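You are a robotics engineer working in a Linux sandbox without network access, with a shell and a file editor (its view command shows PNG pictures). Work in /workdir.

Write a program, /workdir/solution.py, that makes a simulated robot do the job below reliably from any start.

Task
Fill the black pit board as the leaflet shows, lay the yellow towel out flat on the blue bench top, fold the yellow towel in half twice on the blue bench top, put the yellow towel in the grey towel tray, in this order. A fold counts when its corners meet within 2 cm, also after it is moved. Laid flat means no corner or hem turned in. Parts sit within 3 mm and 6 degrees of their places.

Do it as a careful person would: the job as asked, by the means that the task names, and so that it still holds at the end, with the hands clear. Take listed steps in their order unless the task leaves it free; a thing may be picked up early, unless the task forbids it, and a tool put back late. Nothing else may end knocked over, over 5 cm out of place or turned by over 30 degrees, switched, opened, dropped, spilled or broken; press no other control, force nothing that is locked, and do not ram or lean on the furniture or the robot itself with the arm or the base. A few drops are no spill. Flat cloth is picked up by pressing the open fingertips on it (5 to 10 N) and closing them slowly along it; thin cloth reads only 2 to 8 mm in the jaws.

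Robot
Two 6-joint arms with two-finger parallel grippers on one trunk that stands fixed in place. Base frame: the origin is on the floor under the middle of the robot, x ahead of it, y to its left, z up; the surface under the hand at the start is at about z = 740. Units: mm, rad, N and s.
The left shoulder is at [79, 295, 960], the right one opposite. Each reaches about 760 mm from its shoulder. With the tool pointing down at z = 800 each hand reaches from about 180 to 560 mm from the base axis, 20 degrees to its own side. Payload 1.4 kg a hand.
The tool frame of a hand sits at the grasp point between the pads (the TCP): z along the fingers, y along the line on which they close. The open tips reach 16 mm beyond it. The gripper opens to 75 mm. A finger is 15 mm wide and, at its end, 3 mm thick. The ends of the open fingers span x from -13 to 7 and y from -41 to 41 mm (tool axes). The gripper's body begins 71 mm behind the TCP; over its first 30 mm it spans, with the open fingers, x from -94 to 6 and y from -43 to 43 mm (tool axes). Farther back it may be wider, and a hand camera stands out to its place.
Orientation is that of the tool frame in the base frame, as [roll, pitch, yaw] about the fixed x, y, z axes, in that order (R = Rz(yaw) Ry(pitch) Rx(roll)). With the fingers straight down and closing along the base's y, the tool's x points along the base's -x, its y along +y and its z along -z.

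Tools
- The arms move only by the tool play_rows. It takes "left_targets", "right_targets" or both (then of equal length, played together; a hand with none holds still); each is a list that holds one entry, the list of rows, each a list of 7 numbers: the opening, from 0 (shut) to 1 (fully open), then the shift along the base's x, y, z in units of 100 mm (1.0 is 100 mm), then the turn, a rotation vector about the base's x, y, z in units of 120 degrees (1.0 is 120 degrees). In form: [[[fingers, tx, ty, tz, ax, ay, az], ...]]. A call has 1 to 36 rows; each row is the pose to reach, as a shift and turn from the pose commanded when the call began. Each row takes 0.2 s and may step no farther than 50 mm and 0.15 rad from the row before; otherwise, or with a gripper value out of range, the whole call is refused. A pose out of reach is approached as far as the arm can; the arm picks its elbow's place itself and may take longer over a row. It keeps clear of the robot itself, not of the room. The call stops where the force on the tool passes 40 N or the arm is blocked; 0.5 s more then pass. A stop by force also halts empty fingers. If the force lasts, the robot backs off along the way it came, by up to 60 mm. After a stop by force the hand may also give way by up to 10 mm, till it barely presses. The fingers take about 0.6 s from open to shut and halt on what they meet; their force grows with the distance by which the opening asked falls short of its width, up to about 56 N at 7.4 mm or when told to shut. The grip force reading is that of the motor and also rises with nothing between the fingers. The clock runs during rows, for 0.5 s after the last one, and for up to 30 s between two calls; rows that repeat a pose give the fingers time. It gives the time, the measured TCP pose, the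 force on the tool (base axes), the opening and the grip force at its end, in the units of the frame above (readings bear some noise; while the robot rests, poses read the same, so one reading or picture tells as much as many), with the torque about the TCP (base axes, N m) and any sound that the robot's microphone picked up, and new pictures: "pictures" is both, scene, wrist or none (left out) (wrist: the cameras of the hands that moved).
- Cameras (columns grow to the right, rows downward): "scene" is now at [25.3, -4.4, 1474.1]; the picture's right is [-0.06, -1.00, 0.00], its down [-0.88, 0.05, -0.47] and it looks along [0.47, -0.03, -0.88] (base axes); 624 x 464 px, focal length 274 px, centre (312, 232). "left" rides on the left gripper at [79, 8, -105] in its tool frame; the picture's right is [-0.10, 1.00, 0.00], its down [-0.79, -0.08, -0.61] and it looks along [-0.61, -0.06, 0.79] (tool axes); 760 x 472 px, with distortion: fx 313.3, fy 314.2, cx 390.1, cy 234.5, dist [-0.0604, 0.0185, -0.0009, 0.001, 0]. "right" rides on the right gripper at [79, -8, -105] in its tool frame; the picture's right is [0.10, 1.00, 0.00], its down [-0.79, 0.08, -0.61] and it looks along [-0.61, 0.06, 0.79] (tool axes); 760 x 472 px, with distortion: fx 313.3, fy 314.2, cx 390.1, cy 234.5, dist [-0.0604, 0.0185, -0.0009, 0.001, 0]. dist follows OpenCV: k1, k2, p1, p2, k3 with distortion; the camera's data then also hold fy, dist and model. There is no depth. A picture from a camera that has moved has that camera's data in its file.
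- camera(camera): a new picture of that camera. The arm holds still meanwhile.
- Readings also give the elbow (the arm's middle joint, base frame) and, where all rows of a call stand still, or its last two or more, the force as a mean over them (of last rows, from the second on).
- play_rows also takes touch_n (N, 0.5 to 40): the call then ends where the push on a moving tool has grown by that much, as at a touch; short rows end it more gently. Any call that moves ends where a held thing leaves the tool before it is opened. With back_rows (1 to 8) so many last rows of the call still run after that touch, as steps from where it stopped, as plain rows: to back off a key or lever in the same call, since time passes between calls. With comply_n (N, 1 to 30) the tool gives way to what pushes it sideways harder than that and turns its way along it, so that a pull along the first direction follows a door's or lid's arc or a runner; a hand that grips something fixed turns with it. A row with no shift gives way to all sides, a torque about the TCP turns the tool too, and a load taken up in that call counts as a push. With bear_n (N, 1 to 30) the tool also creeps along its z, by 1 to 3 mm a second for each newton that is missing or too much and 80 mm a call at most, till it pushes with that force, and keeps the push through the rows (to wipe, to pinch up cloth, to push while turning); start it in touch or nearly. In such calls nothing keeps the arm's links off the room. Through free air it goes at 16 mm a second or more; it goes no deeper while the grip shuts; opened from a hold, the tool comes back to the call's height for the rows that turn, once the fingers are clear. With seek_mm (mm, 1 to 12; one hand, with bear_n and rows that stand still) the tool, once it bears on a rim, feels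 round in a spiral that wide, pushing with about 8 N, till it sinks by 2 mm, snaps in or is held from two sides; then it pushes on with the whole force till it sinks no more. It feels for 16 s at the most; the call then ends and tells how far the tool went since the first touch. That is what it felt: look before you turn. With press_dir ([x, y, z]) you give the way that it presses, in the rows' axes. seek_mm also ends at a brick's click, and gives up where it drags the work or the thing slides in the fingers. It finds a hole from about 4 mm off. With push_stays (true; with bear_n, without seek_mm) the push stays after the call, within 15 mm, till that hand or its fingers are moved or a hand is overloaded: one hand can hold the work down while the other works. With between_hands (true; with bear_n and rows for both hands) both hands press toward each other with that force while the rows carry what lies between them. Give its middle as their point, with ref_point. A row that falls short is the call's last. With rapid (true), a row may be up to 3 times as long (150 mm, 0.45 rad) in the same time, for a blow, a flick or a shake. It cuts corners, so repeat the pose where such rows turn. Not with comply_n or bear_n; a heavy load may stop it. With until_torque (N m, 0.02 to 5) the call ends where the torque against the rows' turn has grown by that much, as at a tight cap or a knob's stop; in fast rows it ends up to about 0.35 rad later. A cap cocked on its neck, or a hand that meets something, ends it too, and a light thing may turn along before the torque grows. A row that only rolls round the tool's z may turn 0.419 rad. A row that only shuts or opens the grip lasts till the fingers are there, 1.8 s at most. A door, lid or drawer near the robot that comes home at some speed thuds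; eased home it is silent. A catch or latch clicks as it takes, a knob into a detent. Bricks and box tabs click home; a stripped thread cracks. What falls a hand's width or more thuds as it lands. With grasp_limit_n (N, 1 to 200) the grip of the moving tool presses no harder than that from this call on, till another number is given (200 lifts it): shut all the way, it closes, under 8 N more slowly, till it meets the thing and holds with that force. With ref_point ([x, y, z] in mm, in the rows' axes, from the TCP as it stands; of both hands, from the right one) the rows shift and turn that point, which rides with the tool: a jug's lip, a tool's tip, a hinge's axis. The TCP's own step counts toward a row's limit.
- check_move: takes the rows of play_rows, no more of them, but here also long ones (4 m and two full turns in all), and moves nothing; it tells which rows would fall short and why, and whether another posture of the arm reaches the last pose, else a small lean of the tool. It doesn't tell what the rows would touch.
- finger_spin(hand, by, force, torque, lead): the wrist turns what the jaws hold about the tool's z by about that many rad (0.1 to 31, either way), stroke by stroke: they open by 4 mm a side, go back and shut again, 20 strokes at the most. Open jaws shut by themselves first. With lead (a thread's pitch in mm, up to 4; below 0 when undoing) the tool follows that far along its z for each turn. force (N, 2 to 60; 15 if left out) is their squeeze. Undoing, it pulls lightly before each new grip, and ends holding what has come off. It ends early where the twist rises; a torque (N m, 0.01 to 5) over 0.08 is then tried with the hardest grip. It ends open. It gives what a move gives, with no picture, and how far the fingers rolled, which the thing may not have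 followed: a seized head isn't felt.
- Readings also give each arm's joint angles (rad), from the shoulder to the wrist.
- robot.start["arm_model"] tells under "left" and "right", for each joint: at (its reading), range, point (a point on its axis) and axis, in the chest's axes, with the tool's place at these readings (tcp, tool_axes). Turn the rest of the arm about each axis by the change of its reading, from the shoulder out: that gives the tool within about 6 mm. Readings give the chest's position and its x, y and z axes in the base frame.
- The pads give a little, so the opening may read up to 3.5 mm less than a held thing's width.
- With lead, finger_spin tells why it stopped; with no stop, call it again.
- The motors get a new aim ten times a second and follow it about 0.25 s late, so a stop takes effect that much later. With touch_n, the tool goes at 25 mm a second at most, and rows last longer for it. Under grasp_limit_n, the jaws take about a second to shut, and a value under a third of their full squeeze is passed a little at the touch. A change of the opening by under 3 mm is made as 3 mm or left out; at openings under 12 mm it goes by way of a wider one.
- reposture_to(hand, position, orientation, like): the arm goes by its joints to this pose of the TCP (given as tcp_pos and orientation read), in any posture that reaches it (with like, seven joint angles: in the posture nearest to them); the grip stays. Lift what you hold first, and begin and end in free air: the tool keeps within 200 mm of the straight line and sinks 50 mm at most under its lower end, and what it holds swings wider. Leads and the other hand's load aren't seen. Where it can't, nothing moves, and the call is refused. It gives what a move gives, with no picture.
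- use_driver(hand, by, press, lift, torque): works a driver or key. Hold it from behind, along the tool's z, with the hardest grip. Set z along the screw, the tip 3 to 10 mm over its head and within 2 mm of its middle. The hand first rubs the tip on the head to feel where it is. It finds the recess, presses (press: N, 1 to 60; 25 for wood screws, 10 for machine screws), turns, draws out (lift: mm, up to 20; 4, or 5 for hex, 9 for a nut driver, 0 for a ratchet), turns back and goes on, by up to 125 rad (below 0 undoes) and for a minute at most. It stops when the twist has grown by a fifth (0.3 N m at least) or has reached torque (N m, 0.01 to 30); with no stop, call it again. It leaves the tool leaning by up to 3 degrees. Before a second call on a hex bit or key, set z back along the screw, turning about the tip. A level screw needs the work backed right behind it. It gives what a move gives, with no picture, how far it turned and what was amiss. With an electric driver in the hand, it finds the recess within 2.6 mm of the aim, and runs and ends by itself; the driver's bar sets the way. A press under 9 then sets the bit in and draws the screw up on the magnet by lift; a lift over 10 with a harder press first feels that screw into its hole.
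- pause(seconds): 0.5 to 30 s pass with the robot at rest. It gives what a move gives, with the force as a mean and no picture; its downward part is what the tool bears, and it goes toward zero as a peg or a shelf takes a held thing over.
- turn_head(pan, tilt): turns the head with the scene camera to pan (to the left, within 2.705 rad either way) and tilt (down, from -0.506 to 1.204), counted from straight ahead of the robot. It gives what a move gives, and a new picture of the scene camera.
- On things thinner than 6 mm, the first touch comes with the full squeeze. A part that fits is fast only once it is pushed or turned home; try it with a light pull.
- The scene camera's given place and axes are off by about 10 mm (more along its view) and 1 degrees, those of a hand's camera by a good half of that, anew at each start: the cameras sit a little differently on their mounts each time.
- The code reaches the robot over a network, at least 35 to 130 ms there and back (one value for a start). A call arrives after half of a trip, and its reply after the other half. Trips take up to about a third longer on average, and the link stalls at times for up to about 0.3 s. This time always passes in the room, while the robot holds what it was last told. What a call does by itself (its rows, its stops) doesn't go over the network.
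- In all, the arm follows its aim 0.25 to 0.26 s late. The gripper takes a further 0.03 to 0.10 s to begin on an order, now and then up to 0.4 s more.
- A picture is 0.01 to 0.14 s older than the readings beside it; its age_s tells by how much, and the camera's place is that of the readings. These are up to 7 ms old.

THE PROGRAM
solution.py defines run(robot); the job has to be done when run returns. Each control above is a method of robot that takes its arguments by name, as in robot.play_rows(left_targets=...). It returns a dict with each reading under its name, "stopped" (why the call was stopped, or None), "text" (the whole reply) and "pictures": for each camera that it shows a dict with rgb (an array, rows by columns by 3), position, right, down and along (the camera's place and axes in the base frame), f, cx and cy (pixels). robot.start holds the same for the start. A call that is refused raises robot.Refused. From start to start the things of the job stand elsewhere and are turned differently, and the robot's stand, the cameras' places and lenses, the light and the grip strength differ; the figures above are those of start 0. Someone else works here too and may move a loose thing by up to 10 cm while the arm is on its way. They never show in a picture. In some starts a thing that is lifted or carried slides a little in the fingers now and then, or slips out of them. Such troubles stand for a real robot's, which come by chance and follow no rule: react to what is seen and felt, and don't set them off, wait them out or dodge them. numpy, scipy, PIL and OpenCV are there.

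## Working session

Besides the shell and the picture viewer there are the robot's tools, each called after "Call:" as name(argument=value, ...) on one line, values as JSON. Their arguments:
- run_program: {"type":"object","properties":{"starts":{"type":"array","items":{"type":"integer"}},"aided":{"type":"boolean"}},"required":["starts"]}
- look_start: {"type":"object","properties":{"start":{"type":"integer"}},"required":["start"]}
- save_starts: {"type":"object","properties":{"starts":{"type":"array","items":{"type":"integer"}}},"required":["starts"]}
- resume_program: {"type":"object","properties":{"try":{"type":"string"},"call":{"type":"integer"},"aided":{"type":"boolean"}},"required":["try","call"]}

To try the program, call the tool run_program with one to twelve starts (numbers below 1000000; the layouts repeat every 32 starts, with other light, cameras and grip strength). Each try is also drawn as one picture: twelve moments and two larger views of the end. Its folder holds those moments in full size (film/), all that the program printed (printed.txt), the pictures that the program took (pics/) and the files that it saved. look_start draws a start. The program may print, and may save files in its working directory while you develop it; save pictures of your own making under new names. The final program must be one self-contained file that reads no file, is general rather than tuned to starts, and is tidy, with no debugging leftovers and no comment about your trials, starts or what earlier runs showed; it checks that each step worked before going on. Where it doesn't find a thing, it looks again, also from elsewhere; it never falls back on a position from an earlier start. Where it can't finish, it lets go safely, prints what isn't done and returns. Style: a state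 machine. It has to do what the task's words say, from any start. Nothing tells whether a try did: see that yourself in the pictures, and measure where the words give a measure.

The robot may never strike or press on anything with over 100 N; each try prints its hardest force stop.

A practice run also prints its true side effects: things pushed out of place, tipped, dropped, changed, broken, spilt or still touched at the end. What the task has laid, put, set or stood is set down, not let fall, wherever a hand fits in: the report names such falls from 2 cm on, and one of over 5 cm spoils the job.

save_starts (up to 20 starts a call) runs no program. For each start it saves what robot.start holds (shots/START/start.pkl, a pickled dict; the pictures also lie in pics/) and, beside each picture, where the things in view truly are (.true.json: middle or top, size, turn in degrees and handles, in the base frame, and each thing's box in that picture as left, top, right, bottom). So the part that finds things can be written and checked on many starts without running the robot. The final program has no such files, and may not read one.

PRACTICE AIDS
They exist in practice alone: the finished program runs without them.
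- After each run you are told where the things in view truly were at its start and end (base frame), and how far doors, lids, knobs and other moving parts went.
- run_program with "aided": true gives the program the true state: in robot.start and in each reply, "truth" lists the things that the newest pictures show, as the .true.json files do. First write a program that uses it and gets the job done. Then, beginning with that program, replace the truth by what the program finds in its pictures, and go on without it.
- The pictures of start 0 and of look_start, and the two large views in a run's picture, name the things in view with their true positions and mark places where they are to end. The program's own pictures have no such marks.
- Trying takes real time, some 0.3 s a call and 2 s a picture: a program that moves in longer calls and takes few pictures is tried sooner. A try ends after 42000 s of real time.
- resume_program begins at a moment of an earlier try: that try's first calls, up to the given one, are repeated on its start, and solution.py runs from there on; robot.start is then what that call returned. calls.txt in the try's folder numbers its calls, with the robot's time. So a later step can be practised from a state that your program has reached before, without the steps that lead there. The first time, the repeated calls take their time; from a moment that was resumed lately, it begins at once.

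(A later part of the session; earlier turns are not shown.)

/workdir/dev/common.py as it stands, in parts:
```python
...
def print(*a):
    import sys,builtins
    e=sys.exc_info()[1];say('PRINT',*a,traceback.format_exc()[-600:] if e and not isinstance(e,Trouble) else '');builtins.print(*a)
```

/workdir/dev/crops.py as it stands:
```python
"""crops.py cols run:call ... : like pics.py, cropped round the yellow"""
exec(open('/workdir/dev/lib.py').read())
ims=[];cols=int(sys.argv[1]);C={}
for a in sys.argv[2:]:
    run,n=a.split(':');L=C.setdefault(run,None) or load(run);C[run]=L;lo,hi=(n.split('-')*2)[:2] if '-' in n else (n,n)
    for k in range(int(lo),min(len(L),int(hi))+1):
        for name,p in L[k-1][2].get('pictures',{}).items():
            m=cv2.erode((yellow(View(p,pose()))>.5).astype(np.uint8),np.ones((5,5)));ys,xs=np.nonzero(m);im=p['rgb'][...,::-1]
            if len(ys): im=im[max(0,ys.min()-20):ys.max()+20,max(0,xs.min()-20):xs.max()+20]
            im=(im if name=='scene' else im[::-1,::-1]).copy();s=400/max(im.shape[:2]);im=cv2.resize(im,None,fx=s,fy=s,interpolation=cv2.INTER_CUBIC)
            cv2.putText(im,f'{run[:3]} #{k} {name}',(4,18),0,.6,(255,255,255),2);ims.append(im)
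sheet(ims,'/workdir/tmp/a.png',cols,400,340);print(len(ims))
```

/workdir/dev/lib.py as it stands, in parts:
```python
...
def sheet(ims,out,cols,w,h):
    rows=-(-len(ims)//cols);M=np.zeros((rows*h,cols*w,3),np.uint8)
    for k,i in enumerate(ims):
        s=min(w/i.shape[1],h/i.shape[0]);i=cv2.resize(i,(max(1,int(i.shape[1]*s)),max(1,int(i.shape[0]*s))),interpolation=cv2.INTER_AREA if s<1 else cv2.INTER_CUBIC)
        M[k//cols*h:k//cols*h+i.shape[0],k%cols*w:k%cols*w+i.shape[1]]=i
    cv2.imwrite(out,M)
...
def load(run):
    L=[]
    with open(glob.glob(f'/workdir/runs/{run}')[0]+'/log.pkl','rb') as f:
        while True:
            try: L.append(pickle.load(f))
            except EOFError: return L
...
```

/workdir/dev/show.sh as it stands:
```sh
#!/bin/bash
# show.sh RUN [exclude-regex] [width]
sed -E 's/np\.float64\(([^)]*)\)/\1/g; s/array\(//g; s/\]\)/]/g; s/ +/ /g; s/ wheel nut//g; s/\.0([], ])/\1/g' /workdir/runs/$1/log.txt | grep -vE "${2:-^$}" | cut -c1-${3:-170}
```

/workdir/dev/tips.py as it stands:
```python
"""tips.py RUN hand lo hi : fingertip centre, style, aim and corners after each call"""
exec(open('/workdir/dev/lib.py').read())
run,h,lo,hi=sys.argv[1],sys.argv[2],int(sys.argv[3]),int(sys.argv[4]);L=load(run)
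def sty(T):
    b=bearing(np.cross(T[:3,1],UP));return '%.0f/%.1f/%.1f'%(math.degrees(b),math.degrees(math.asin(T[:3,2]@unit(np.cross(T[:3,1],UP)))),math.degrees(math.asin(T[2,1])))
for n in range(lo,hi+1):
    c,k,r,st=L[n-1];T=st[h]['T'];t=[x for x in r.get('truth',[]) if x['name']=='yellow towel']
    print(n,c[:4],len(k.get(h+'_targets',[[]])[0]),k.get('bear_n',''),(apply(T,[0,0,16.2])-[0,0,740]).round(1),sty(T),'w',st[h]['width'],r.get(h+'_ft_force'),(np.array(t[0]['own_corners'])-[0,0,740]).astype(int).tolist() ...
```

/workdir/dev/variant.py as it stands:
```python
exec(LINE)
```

```bash
cd /workdir; dev/show.sh 035_start278 'sight|locate|calib' 130 | head -40
```

```text
 29 6 #7 get_ready 
 248 72.9 #48 pick l w35.1 hold [ 0.7 0. 24.3] tilt -9.8
 252 74.4 #49 stop: stopped in row 4 (left hand): the held thing left the tool; the commanded pose is now the measured one
 252 74.4 #49 seat TROUBLE the arm was stopped on its way
 252 74.4 #49 seat_part TROUBLE the arm was stopped on its way
 252 74.4 #49 PRINT Setback: the arm was stopped on its way. 
 264 79.5 #52 recover 
 296 96.1 #61 pick l w35.1 hold [ 1.8 0. 23.4] tilt -9.9
 326 105.8 #74 lower (-0.4, [ 0.2, -0.6, -0.3])
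 332 108.2 #77 seat ('red', ([ 0.5, 0.8, 10. ], 0, [486, 289, 763], -72.0), 0.95, [('red', 0.73)]
 361 121.4 #86 pick l w35.1 hold [-0.3 -0. 23.8] tilt -9.6
 400 129.6 #95 lower (-0.2, [0.6, 0. , 0.5])
 411 132 #98 seat ('red', ([-0.1, 1.1, 10. ], 0, [486, 289, 763], -72.0), 0.82, [('red', 0.93), ('red', 1.0)]
 457 144 #107 pick l w35.1 hold [ 3.5 0. 24.4] tilt -20.0
 467 146.2 #108 stop: stopped in row 6 (left hand): the held thing left the tool; the commanded pose is now the measured one
 467 146.2 #108 seat TROUBLE the arm was stopped on its way
 467 146.2 #108 seat_part TROUBLE the arm was stopped on its way
 467 146.2 #108 PRINT Setback: the arm was stopped on its way. 
 485 150.6 #111 recover 
 539 165.4 #120 pick TROUBLE the blue is not in the jaws
 539 165.4 #120 seat_part TROUBLE the blue is not in the jaws
 539 165.4 #120 PRINT Setback: the blue is not in the jaws. 
 562 170.3 #123 recover 
 592 184.2 #131 pick TROUBLE the blue is not in the jaws
 592 184.2 #131 seat_part TROUBLE the blue is not in the jaws
 592 184.2 #131 PRINT Setback: the blue is not in the jaws. 
 604 188.9 #134 recover 
 634 203.9 #143 pick TROUBLE the blue is not in the jaws
 634 203.9 #143 seat_part TROUBLE the blue is not in the jaws
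 634 203.9 #143 PRINT Setback: the blue is not in the jaws. 
 646 208.8 #146 recover 
 674 222.5 #154 pick TROUBLE the blue is not in the jaws
 674 222.5 #154 seat_part TROUBLE the blue is not in the jaws
 674 222.5 #154 PRINT Setback: the blue is not in the jaws. 
 688 227.7 #157 recover 
 729 242.3 #166 pick TROUBLE the blue is not in the jaws
 729 242.3 #166 seat_part TROUBLE the blue is not in the jaws
 729 242.3 #166 PRINT Setback: the blue is not in the jaws. 
 741 246.9 #169 recover 
 766 260.1 #177 pick TROUBLE the blue is not in the jaws
```

```bash
cd /workdir; dev/show.sh 035_start259 'sight|locate|calib|lower|seat|pick|hand_over|at_home' 220 | head -40
```

```text
 28 5.9 #7 get_ready 
1234 337.4 #276 stop: stopped in row 2 (left hand): it sank and bears again, or is held from two sides; the commanded pose is now the measured one
1264 342.9 #282 find_board ([531.7, 357.3, 740. ], -1.8539013978514467)
1271 344.4 #284 astray []
1279 347.8 #286 >lay_out area 0.439 sides [167 240 228 176] flaw 31 q01 [[439,117],[384,-41]] | open 0.46 [[478,90,3],[395,43,3],[625,-65,3],[523,160,5]]
1283 347.8 #286 make_room ([355., 70.], 0, [0., 0.])
1300 357.2 #288 displacement ('r', [-0., 5.], 0.02)
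1361 367.6 #293 letgo [('r', [395, 27, 17], 0.0)] [[471, 90, 3], [388, 44, 4], [622, -65, 3], [524, 163, 6]]
1378 371.2 #295 pinch TROUBLE a pinch has not taken the layers it should
1378 371.2 #295 draw_near TROUBLE a pinch has not taken the layers it should
1378 371.2 #295 PRINT Setback: a pinch has not taken the layers it should. 
1380 372.2 #296 recover 
1393 376 #298 >lay_out area 0.447 sides [173 246 230 176] flaw 33 q01 [[440,118],[374,-42]] | open 0.47 [[470,90,3],[391,43,4],[622,-65,3],[524,163,6]]
1397 376 #298 make_room ([355., 70.], 0, [0., 0.])
1429 385.4 #300 displacement ('l', [-2.5, -2.5], 0.02)
1523 392.8 #305 letgo [('l', [392, 18, 27], 0.0)] [[451, 101, 3], [386, 42, 4], [621, -65, 3], [527, 167, 5]]
1559 396.4 #307 pinch TROUBLE a pinch has not taken the layers it should
1559 396.4 #307 draw_near TROUBLE a pinch has not taken the layers it should
1559 396.4 #307 PRINT Setback: a pinch has not taken the layers it should. 
1564 397.4 #308 recover 
1579 401 #310 >lay_out area 0.455 sides [170 242 231 184] flaw 32 q01 [[430,116],[375,-45]] | open 0.48 [[450,100,3],[388,41,4],[621,-65,3],[527,167,5]]
1584 401 #310 make_room ([355., 70.], 0, [0., 0.])
1623 411.2 #312 displacement ('l', [-0., -0.], 0.02)
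1717 418.4 #317 letgo [('l', [392, 18, 25], 0.0)] [[450, 100, 3], [385, 42, 4], [621, -65, 3], [527, 167, 5]]
1749 421.8 #319 pinch TROUBLE a pinch has not taken the layers it should
1749 421.8 #319 draw_near TROUBLE a pinch has not taken the layers it should
1749 421.8 #319 PRINT Setback: a pinch has not taken the layers it should. 
1753 423 #320 recover 
1769 426.9 #322 >lay_out area 0.457 sides [169 243 232 186] flaw 33 q01 [[429,115],[374,-46]] | open 0.48 [[450,99,3],[387,40,4],[621,-65,3],[527,167,5]]
1773 426.9 #322 make_room ([355., 70.], 0, [0., 0.])
1808 436.6 #324 displacement ('l', [-2.5, -0. ], 0.01)
1894 443.9 #329 letgo [('l', [389, 17, 28], 0.0)] [[449, 96, 3], [382, 39, 3], [620, -64, 3], [528, 169, 5]]
1925 447.4 #331 pinch TROUBLE a pinch has not taken the layers it should
1925 447.4 #331 draw_near TROUBLE a pinch has not taken the layers it should
1925 447.4 #331 PRINT Setback: a pinch has not taken the layers it should. 
1928 448.4 #332 recover 
1940 452.1 #334 >lay_out area 0.460 sides [170 245 235 187] flaw 35 q01 [[428,113],[370,-47]] | open 0.48 [[449,96,3],[384,37,4],[620,-64,3],[528,169,5]]
1944 452.1 #334 make_room ([355., 70.], 0, [0., 0.])
1988 467.3 #337 displacement ('l', [ 5., -10.], 0.02)
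1990 467.3 #338 displacement ('r', [-0. , 2.5], 0.02)
```

```bash
cd /workdir; cat dev/pics.py; python - <<'E'
exec(open('dev/lib.py').read())
L=load('035_start278')
for n in (48,49,52,107,108,111,113,115,119,120):
    c,k,r,st=L[n-1];print(n,c,st['left']['T'][:3,3].round(0),st['left']['width'],[(t['centre'],t['tilt'],t['yaw']) for t in r.get('truth',[]) if 'nut' in t['name'] and 'socket' not in t['name'] and (n<60)==('red' in t['name'])])
ims=[L[n-1][2]['pictures']['left']['rgb'][::-1,::-1,::-1] for n in range(112,120) if L[n-1][0]=='camera']
sheet(ims,'tmp/a.png',2,760,472)
E
```

```text
"""pics.py cols run:call ... : the pictures of those (1-based) log entries; run:a-b for a range"""
exec(open('/workdir/dev/lib.py').read())
ims=[];cols=int(sys.argv[1]);C={}
for a in sys.argv[2:]:
    run,n=a.split(':');L=C.setdefault(run,None) or load(run);C[run]=L;lo,hi=(n.split('-')*2)[:2] if '-' in n else (n,n)
    for k in range(int(lo),int(hi)+1):
        for name,p in L[k-1][2].get('pictures',{}).items():
            im=p['rgb'][...,::-1];im=(im if name=='scene' else im[::-1,::-1]).copy();cv2.putText(im,f'{run[-3:]} #{k} {name}',(4,22),0,.8,(0,255,255),2);ims.append(im)
W=1600//cols;sheet(ims,'/workdir/tmp/a.png',cols,W,int(W*.62));print(len(ims))
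48 play_rows [244. 320. 790.] 35.1 [([247.0, 325.0, 774.0], 0, -6.0), ([263.0, 144.0, 750.0], 0, 29.0)]
49 play_rows [311. 347. 860.] 7.8 [([296.0, 316.0, 750.0], 0, -1.0), ([263.0, 144.0, 750.0], 0, 29.0)]
52 camera [ 280.  300. 1300.] 50.3 [([296.0, 316.0, 750.0], 0, -1.0), ([263.0, 144.0, 750.0], 0, 29.0)]
107 play_rows [315. 521. 787.] 35.1 [([328.0, 516.0, 771.0], 1, 135.0), ([292.0, 441.0, 750.0], 0, 108.0)]
108 play_rows [433. 443. 847.] 0.0 []
111 camera [ 280.  300. 1301.] 50.3 []
113 camera [411. 444. 858.] 50.3 []
115 camera [430. 464. 806.] 56.2 []
119 play_rows [429. 465. 763.] 48.5 [([436.0, 460.0, 750.0], 180, -16.0), ([292.0, 441.0, 750.0], 0, 108.0)]
120 play_rows [429. 465. 763.] 43.7 [([436.0, 461.0, 750.0], 180, -15.0), ([292.0, 441.0, 750.0], 0, 108.0)]
```

View /workdir/tmp/a.png

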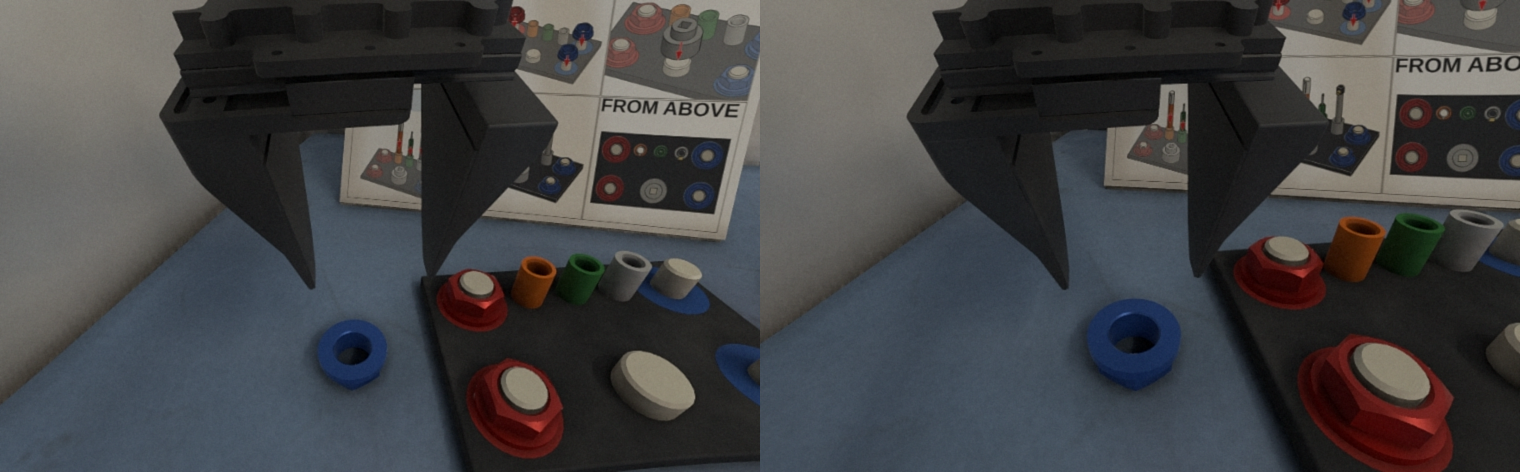

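```bash
cd /workdir; dev/show.sh 035_start264 'calib' 150 | sed -n '/socket/,$p' | grep -v 'locate.*nut' | tail -n +8 | head -42; echo; dev/show.sh 035_start273 'calib|sight' 150 | head -36
```

```text
 652 192 #154 lower (0.4, [-0.2, -0.4, 1.1])
 659 194.7 #157 seat ('socket', ([ 1.2, -0.6, 21. ], 0, [454, 257, 763], -113.0), 0.95, [('red', 1.0), ('red', None), ('blu', None), ('blu', 0.62), ('
 669 198.6 #159 locate ('valve tool', [ 303., -149., 747.], [314, -148, 746]
 692 207.3 #166 pick r w12 hold [-14.3 -0. 15.4] tilt 79.9
 779 233.1 #180 hand_over l w12 hold [ 9.1 0. 58.4] tilt -10.2
 792 236.9 #182 sight_seat (True, 'l w12 hold [ 9.1 0. 58.4] tilt -10.2', [ 3.1, 41.8, 84.6])
 797 238.2 #184 sight_seat (True, 'l w12 hold [ 9.1 0. 58.4] tilt -10.2', [-0.3, 42.7, 62.3])
 801 239.3 #186 sight_seat (True, 'l w12 hold [ 9.1 0. 58.4] tilt -10.2', [-0. , 42. , 55.3])
 816 243.7 #190 lower (3.4, [-0.2, 0.4, 6.3])
 826 247.1 #194 seat ('valve tool', ([-0.1, -0.8, 46. ], 0, [454, 257, 763], -113.0), 0.95, [('red', 0.88), ('red', 0.95), ('blu', None), ('blu', None
 832 249.7 #196 locate ('paint marker', [ 231., -318., 748.], [242, -317, 747]
 869 260.9 #204 pick r w13.6 hold [-27. 0. 22.7] tilt 69.5
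 969 285.5 #218 hand_over l w13.8 hold [12.5 0. 80.1] tilt -9.9
 985 290.1 #220 sight_seat (True, 'l w13.6 hold [12.5 0. 80.1] tilt -9.9', [-38.1, 42.1, 87.3])
 990 291.4 #222 sight_seat (True, 'l w13.6 hold [12.5 0. 80.1] tilt -9.9', [-38. , 41.8, 59.2])
 994 292.5 #224 sight_seat (True, 'l w13.6 hold [12.5 0. 80.1] tilt -9.9', [-37.8, 42.3, 55. ])
1012 297.6 #229 lower (1.3, [-3.7, 0. , 3.5])
1024 301.1 #233 seat ('paint marker', ([-0.1, 1.6, 63. ], 0, [454, 257, 763], -113.0), 0.94, [('red', None), ('red', None), ('blu', 0.88), ('blu', 0.9
1029 303.6 #235 locate ('pressure tester', [ 321., -323., 747.], [328, -318, 747]
1047 312.6 #242 pick r w11 hold [-25.8 0. 24. ] tilt 70.5
1160 336.5 #256 hand_over l w11.4 hold [12.9 0. 76.5] tilt -10.3
1187 341.8 #258 sight_seat (True, 'l w11.4 hold [12.9 0. 76.5] tilt -10.3', [40.5, 40.8, 79.4])
1195 343.2 #260 sight_seat (True, 'l w11.4 hold [ 9. 1.5 78.2] tilt -7.4', [40.9, 45.4, 63.7])
1203 344.5 #262 sight_seat (True, 'l w11.4 hold [ 9. 1.5 78.2] tilt -7.4', [35.7, 41.5, 53.6])
1209 345.7 #264 sight_seat (True, 'l w11.4 hold [ 9. 1.5 78.2] tilt -7.4', [38.5, 41.5, 52.8])
1223 348.1 #266 lower (31.5, [ 0.9, -2.4, 9.5])
1241 351.2 #269 sight_seat (True, 'l w11.4 hold [ 9. 1.5 78.2] tilt -7.4', [40.7, 44.9, 89.5])
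1249 352.6 #271 sight_seat (True, 'l w11.4 hold [ 9. 1.5 78.2] tilt -7.4', [37.9, 41.7, 59.9])
1257 353.8 #273 sight_seat (True, 'l w11.4 hold [ 9. 1.5 78.2] tilt -7.4', [37.7, 42.6, 57.3])
1271 356.3 #275 lower (31, [ 0.1, -0.7, 9.1])
1361 378.8 #281 lower (-0.1, [-3.5, 1.9, 4.2])
1372 381.3 #284 at_home ('pressure tester', 0.0)
1372 381.3 #284 seat ('pressure tester', ([ 0.5, -7.2, 38. ], 65, [454, 257, 763], -113.0), 0.73, [('red', None), ('red', None), ('blu', None), ('blu'
1382 384.9 #286 find_board ([444.7, 257.8, 740. ], -1.9721835756338517)
1388 386.3 #288 at_home ('red', 0.6)
1388 386.3 #288 at_home ('valve tool', 0.52)
1388 386.3 #288 at_home ('pressure tester', 0.0)
1399 389.3 #290 at_home ('pressure tester', 0.0)
1414 393.5 #292 at_home ('pressure tester', 0.0)
1425 396.1 #294 at_home ('pressure tester', 0.26)
1425 396.1 #294 astray ['pressure tester']
1425 396.1 #294 PRINT Setback: a part is not in its place. 

 27 6 #7 get_ready 
 209 61.8 #35 locate ('red', [318., 237., 749.], [326, 238, 750]
 238 69.8 #42 pick l w35.1 hold [ 2.1 -0. 23.5] tilt -10.0
 270 78.9 #53 lower (1.2, [-1.5, 0.7, 1.3])
 276 81.2 #56 seat ('red', ([-0.2, -0.6, 10. ], 0, [507, 109, 763], 3.0), 0.98, [('red', 0.96)]
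 284 84.6 #58 locate ('red', [318., 9., 749.], [328, 12, 750]
 300 91.8 #65 pick l w35.1 hold [ 0.1 -0. 23.7] tilt -9.8
 336 103.2 #80 lower (-0.4, [-0.7, 0.2, 2.6])
 342 105.6 #83 seat ('red', ([-0.1, -0.5, 10. ], 0, [507, 109, 763], 3.0), 0.97, [('red', 1.0), ('red', 0.96)]
 349 108.1 #85 locate ('blue', [386., 380., 750.], [395, 375, 750]
 367 115.4 #92 pick l w35.3 hold [ 6.3 0. 23.9] tilt -30.0
 429 127.3 #107 lower (-0.7, [-0.8, -0.3, -0.9])
 442 130.4 #111 seat ('blue', ([-0. , -0.5, 10. ], 0, [507, 109, 763], 3.0), 0.95, [('red', None), ('red', None), ('blu', 0.67)]
 454 133.3 #113 locate ('blue', [ 325., -118., 752.], [334, -112, 750]
 518 141.6 #120 pick l w38.2 hold [ 5. -0. 25.4] tilt -20.1
 650 151.5 #129 lower (0.8, [ 1. , -0.5, 0.5])
 676 154 #132 at_home ('blue', 0.0)
 676 154 #132 at_home ('blue', 0.0)
 676 154 #132 seat ('blue', ([ 0.2, -0.4, 13. ], 4, [507, 109, 763], 3.0), None, [('red', None), ('red', None), ('blu', 0.0), ('blu', 0.0)]
 680 156 #134 locate ('socket', [551., 283., 760.], [561, 280, 761]
 709 164.2 #141 pick l w31.5 hold [10.4 0. 43.5] tilt -20.0
 778 177 #154 lower (17.1, [-4.7, 1.8, 8.5])
 847 186.2 #165 lower (13, [-3.9, 0.4, 6.8])
1011 206.5 #169 lower (10.1, [ 0.2, -1.5, 8.7])
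1109 219.2 #188 lower (15.4, [ 0.4, -1. , 5.2])
1281 239.5 #193 lower (11.7, [-3.1, -0.9, 7.9])
1368 252.4 #212 lower (11.5, [-0.6, -0.9, 7.9])
1530 270.9 #215 lower (12.1, [ 0.3, -2.5, 7.2])
1553 272.3 #216 seat TROUBLE the socket did not go home
1553 272.3 #216 seat_part TROUBLE the socket did not go home
1553 272.3 #216 PRINT Setback: the socket did not go home. 
1606 278.6 #220 lower (5.2, [-0.7, 1.3, 6.4])
1619 281.6 #223 put_aside 
1642 286.2 #226 recover 
1671 293.4 #228 locate ('socket', [302., 62., 763.], [312, 65, 761]
1688 296.6 #232 locate ('socket', [333., 139., 763.], [340, 136, 761]
```

```bash
cd /workdir; python dev/pics.py 3 035_start273:113-115 035_start273:122 035_start273:132 035_start264:258-260 035_start264:284
```

```text
7
```

View /workdir/tmp/a.png

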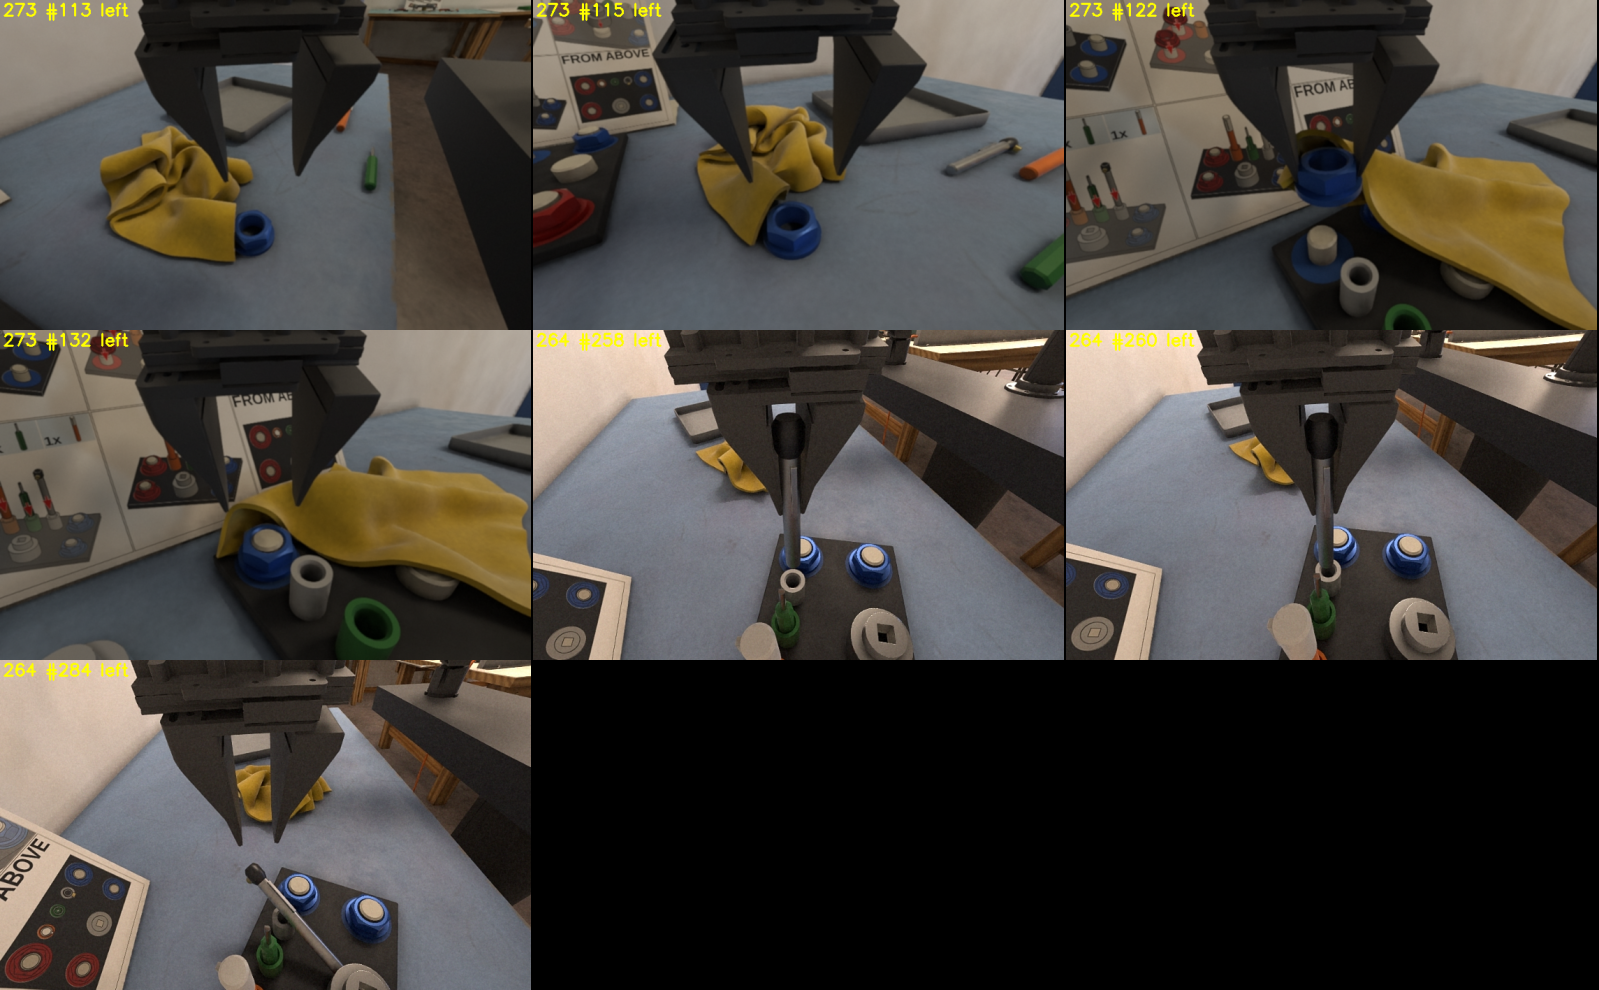

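```bash
cd /workdir; python dev/tips.py 035_start259 right 288 293 | cut -c1-110; python dev/tips.py 035_start259 left 300 305 | cut -c1-110; dev/show.sh 035_start259 'locate|calib|seat |pick|hand_over|at_home' 110 | grep -B3 -A8 'lower (3' | head -30; python dev/crops.py 4 035_start259:286-300 035_start259:337-338
```

```text
288 came 0  [403.1  31.   51.7] 89/25.1/-0.0 w 36.0 None [[478, 90, 3], [395, 43, 3], [625, -65, 3], [523, 160
289 play 2  [400.9  31.8  26.5] 90/25.4/-0.2 w 36.0 [1.3, 0.9, 0.9] [[479, 88, 3], [395, 44, 3], [625, -65, 3]
290 play 1  [400.5  32.3  17.7] 90/25.2/-0.4 w 36.0 [1.4, 0.5, 1.1] [[479, 87, 3], [395, 46, 4], [625, -65, 3]
291 play 5 5 [401.7  33.2  14.4] 90/25.4/-0.5 w 36.0 [-1.9, -1.2, 4.1] [[479, 87, 3], [396, 46, 5], [625, -65,
292 play 2 5 [403.8  36.3   6.3] 90/25.6/-1.0 w 0.0 [-1.5, -2.2, 5.4] [[471, 89, 3], [392, 50, 5], [622, -65, 
293 play 2  [395.1  27.2  17.3] 90/23.9/1.1 w 0.0 [1.2, 0.3, -0.2] [[471, 90, 3], [388, 44, 4], [622, -65, 3],
300 came 0  [395.9  20.   54.4] -88/25.2/0.5 w 36.2 None [[470, 90, 3], [391, 43, 4], [622, -65, 3], [524, 163
301 play 2  [396.7  18.2  23.7] -89/24.7/-0.1 w 36.2 [-0.9, -0.5, 1.0] [[455, 103, 5], [391, 43, 4], [622, -65
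302 play 1  [397.6  17.4  18.2] -89/24.9/0.0 w 36.2 [-0.5, 1.1, 2.3] [[455, 103, 6], [392, 43, 4], [622, -65, 
303 play 5 5 [399.   16.2  15.6] -89/25.3/0.6 w 36.2 [-0.9, 1.2, 3.6] [[455, 103, 6], [393, 42, 5], [622, -65,
304 play 2 5 [402.   11.5   6. ] -89/26.4/1.0 w 0.0 [-0.5, 1.8, 5.8] [[450, 100, 4], [387, 41, 5], [621, -65, 
305 play 2  [391.8  18.3  26.6] -89/24.9/-1.0 w 0.0 [1.3, -0.3, -0.7] [[451, 101, 3], [386, 42, 4], [621, -65,
6
```

View /workdir/tmp/a.png

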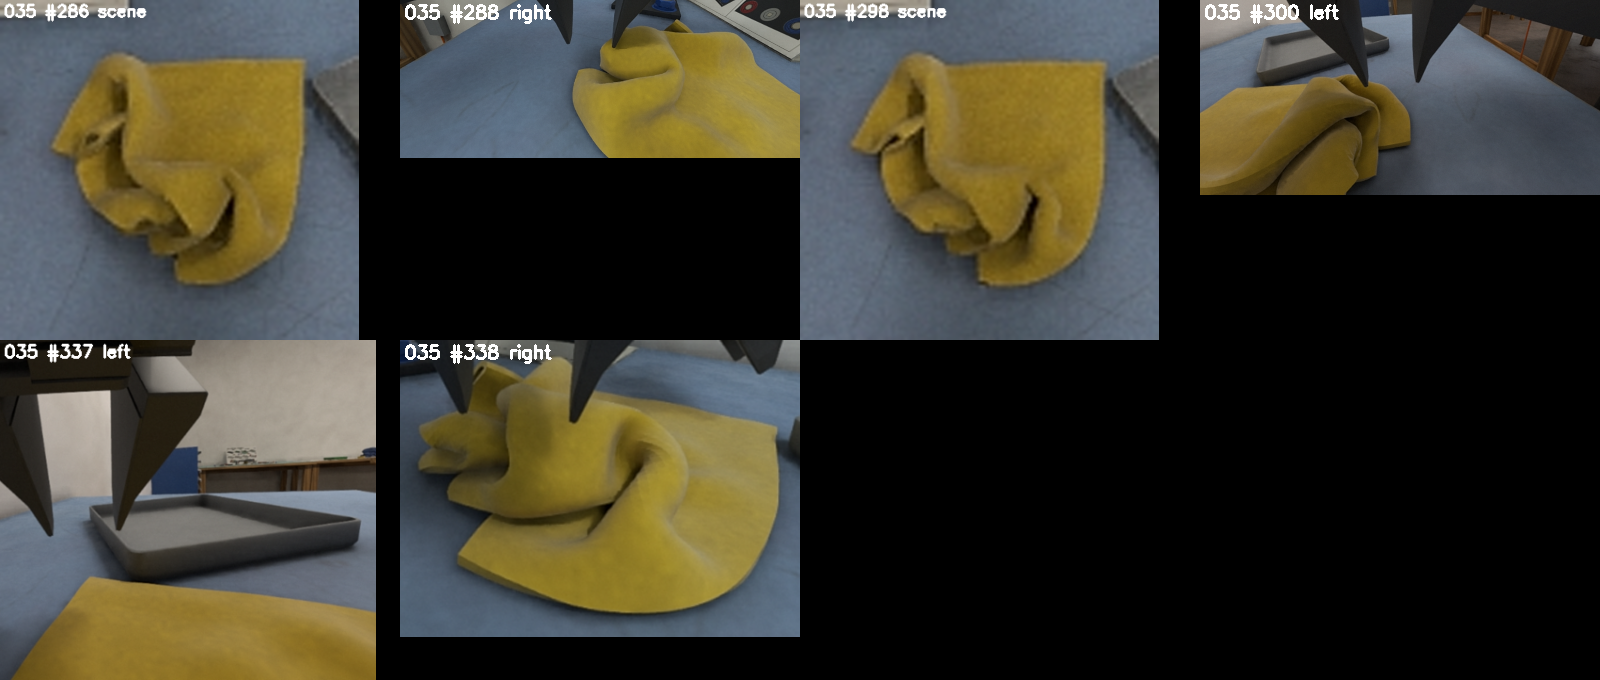

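```bash
cd /workdir; cat dev/state.py dev/dry.py | cut -c1-260; python - <<'E'
import pickle
H=pickle.load(open('/workdir/tmp/heaps.pkl','rb'));print(len(H),sorted({k%32 for k in H}))
E
```

```text
"""state.py RUN : replays the run's get_ready and calibrate_arms offline, writes runs/RUN/state.pkl"""
import sys,os,pickle
run=sys.argv[1];D='/workdir/runs/'+run;s=int(run.split('start')[1])
os.makedirs(f'/workdir/tmp/rp_start{s}',exist_ok=True);os.chdir(f'/workdir/tmp/rp_start{s}')
for f in ('log.pkl','log.txt'):
    if os.path.exists(f): os.remove(f)
src=open(D+'/solution.py').read();exec(src)
F=open(D+'/log.pkl','rb')
class R:
    class Refused(Exception): pass
    start=pickle.load(open(f'/workdir/shots/{s%32}/start.pkl','rb'))
    def __getattr__(self,n):
        def f(**k):
            c,kk,r,_=pickle.load(F);assert c==n,(c,n);return r
        return f
J=Job(R());J.get_ready();J.calibrate_arms();S=J.scene
pickle.dump(dict(arms={h:dict(offsets=a.offsets,sag=a.sag,shift=a.shift,mount=a.mount) for h,a in J.arms.items()},head=J.rig.head_error,bench=S.bench.T,board=S.board.T,frame=(S.board.spot()[0]-truth_of('pit board',S.board.spot()[0])['centre'])*[1,1,0]),open(D+
print(open('log.txt').read())
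"""dry.py RUN CALL line... : runs the lab's variants against a robot that follows perfectly and shows the logged head picture"""
import sys,os,pickle,copy
run,call=sys.argv[1],int(sys.argv[2]);s=int(run.split('start')[1])
os.makedirs(f'/workdir/tmp/rp_start{s}',exist_ok=True);os.chdir(f'/workdir/tmp/rp_start{s}')
exec(open('/workdir/solution.py').read())
run=sys.argv[1];Fh=open(f'/workdir/runs/{run}/log.pkl','rb');LG=[pickle.load(Fh)[2] for _ in range(call+1)][-2:]
class Dry:
    class Refused(Exception): pass
    def __init__(s): s.start=LG[0];s.r=copy.deepcopy({k:v for k,v in LG[0].items() if k!='pictures'})
    def camera(s,camera): return dict(LG[1],pictures={camera:LG[1]['pictures']['scene']})
    def play_rows(s,**k):
        for h in SIDE:
            if h+'_targets' in k:
                w=np.array(k[h+'_targets'][0][-1]);s.r[h+'_tcp_pos']=np.array(s.r[h+'_tcp_pos'])+100*w[1:4];s.r[h+'_gripper_width']=max(7,75*w[0])
                s.r[h+'_orientation']=(Rotation.from_rotvec(w[4:]*rad(120))*Rotation.from_euler('xyz',s.r[h+'_orientation'])).as_euler('xyz')
        return dict(s.r,stopped=None)
import builtins
for LINE in sys.argv[3:]:
    for f in ('log.pkl','log.txt'):
        if os.path.exists(f): os.remove(f)
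    robot=Dry();_J.clear()
    try: exec(open('/workdir/dev/variant.py').read());builtins.print('OK',LINE,[l.split('leeway')[1].strip() for l in open('log.txt') if 'leeway' in l])
    except Exception: builtins.print('FAIL',LINE,traceback.format_exc()[-700:],open('log.txt').read()[-300:])
open('/workdir/dev/queue.txt','w').write('\n'.join(sys.argv[3:])+'\n')
44 [0, 1, 2, 3, 4, 5, 6, 7, 8, 9, 10, 11, 12, 13, 14, 15, 16, 17, 18, 19, 20, 21, 22, 23, 24, 25, 26, 27, 28, 29, 30, 31]
```

```bash
cd /workdir; ls; wc -l src/* dev/*.py
```

```text
dev
pics
runs
shots
solution.py
src
start0
tmp
   108 src/10_geometry.py
    43 src/20_kinematics.py
   257 src/30_vision.py
   166 src/40_models.py
   213 src/45_finding.py
   111 src/47_towel_sight.py
   249 src/50_arms.py
   223 src/60_moving.py
   418 src/70_parts.py
   228 src/75_strokes.py
   257 src/80_towel.py
   200 src/90_job.py
    44 dev/common.py
    12 dev/crops.py
    24 dev/dry.py
    23 dev/ex1.py
    42 dev/ex10.py
    26 dev/ex2.py
    23 dev/ex3.py
     6 dev/ex4.py
    40 dev/ex5.py
    66 dev/ex6.py
    79 dev/ex7.py
    20 dev/ex8.py
    11 dev/ex9.py
    34 dev/fake.py
    15 dev/hook.py
    78 dev/kin0.py
    27 dev/lab.py
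    30 dev/lab_fold.py
    53 dev/lib.py
    56 dev/mock.py
    12 dev/mont.py
     9 dev/pics.py
     9 dev/pinches.py
    12 dev/short.py
    18 dev/state.py
    13 dev/story.py
     5 dev/sub.py
     8 dev/tips.py
    28 dev/towel_log.py
     1 dev/variant.py
  3297 total
```

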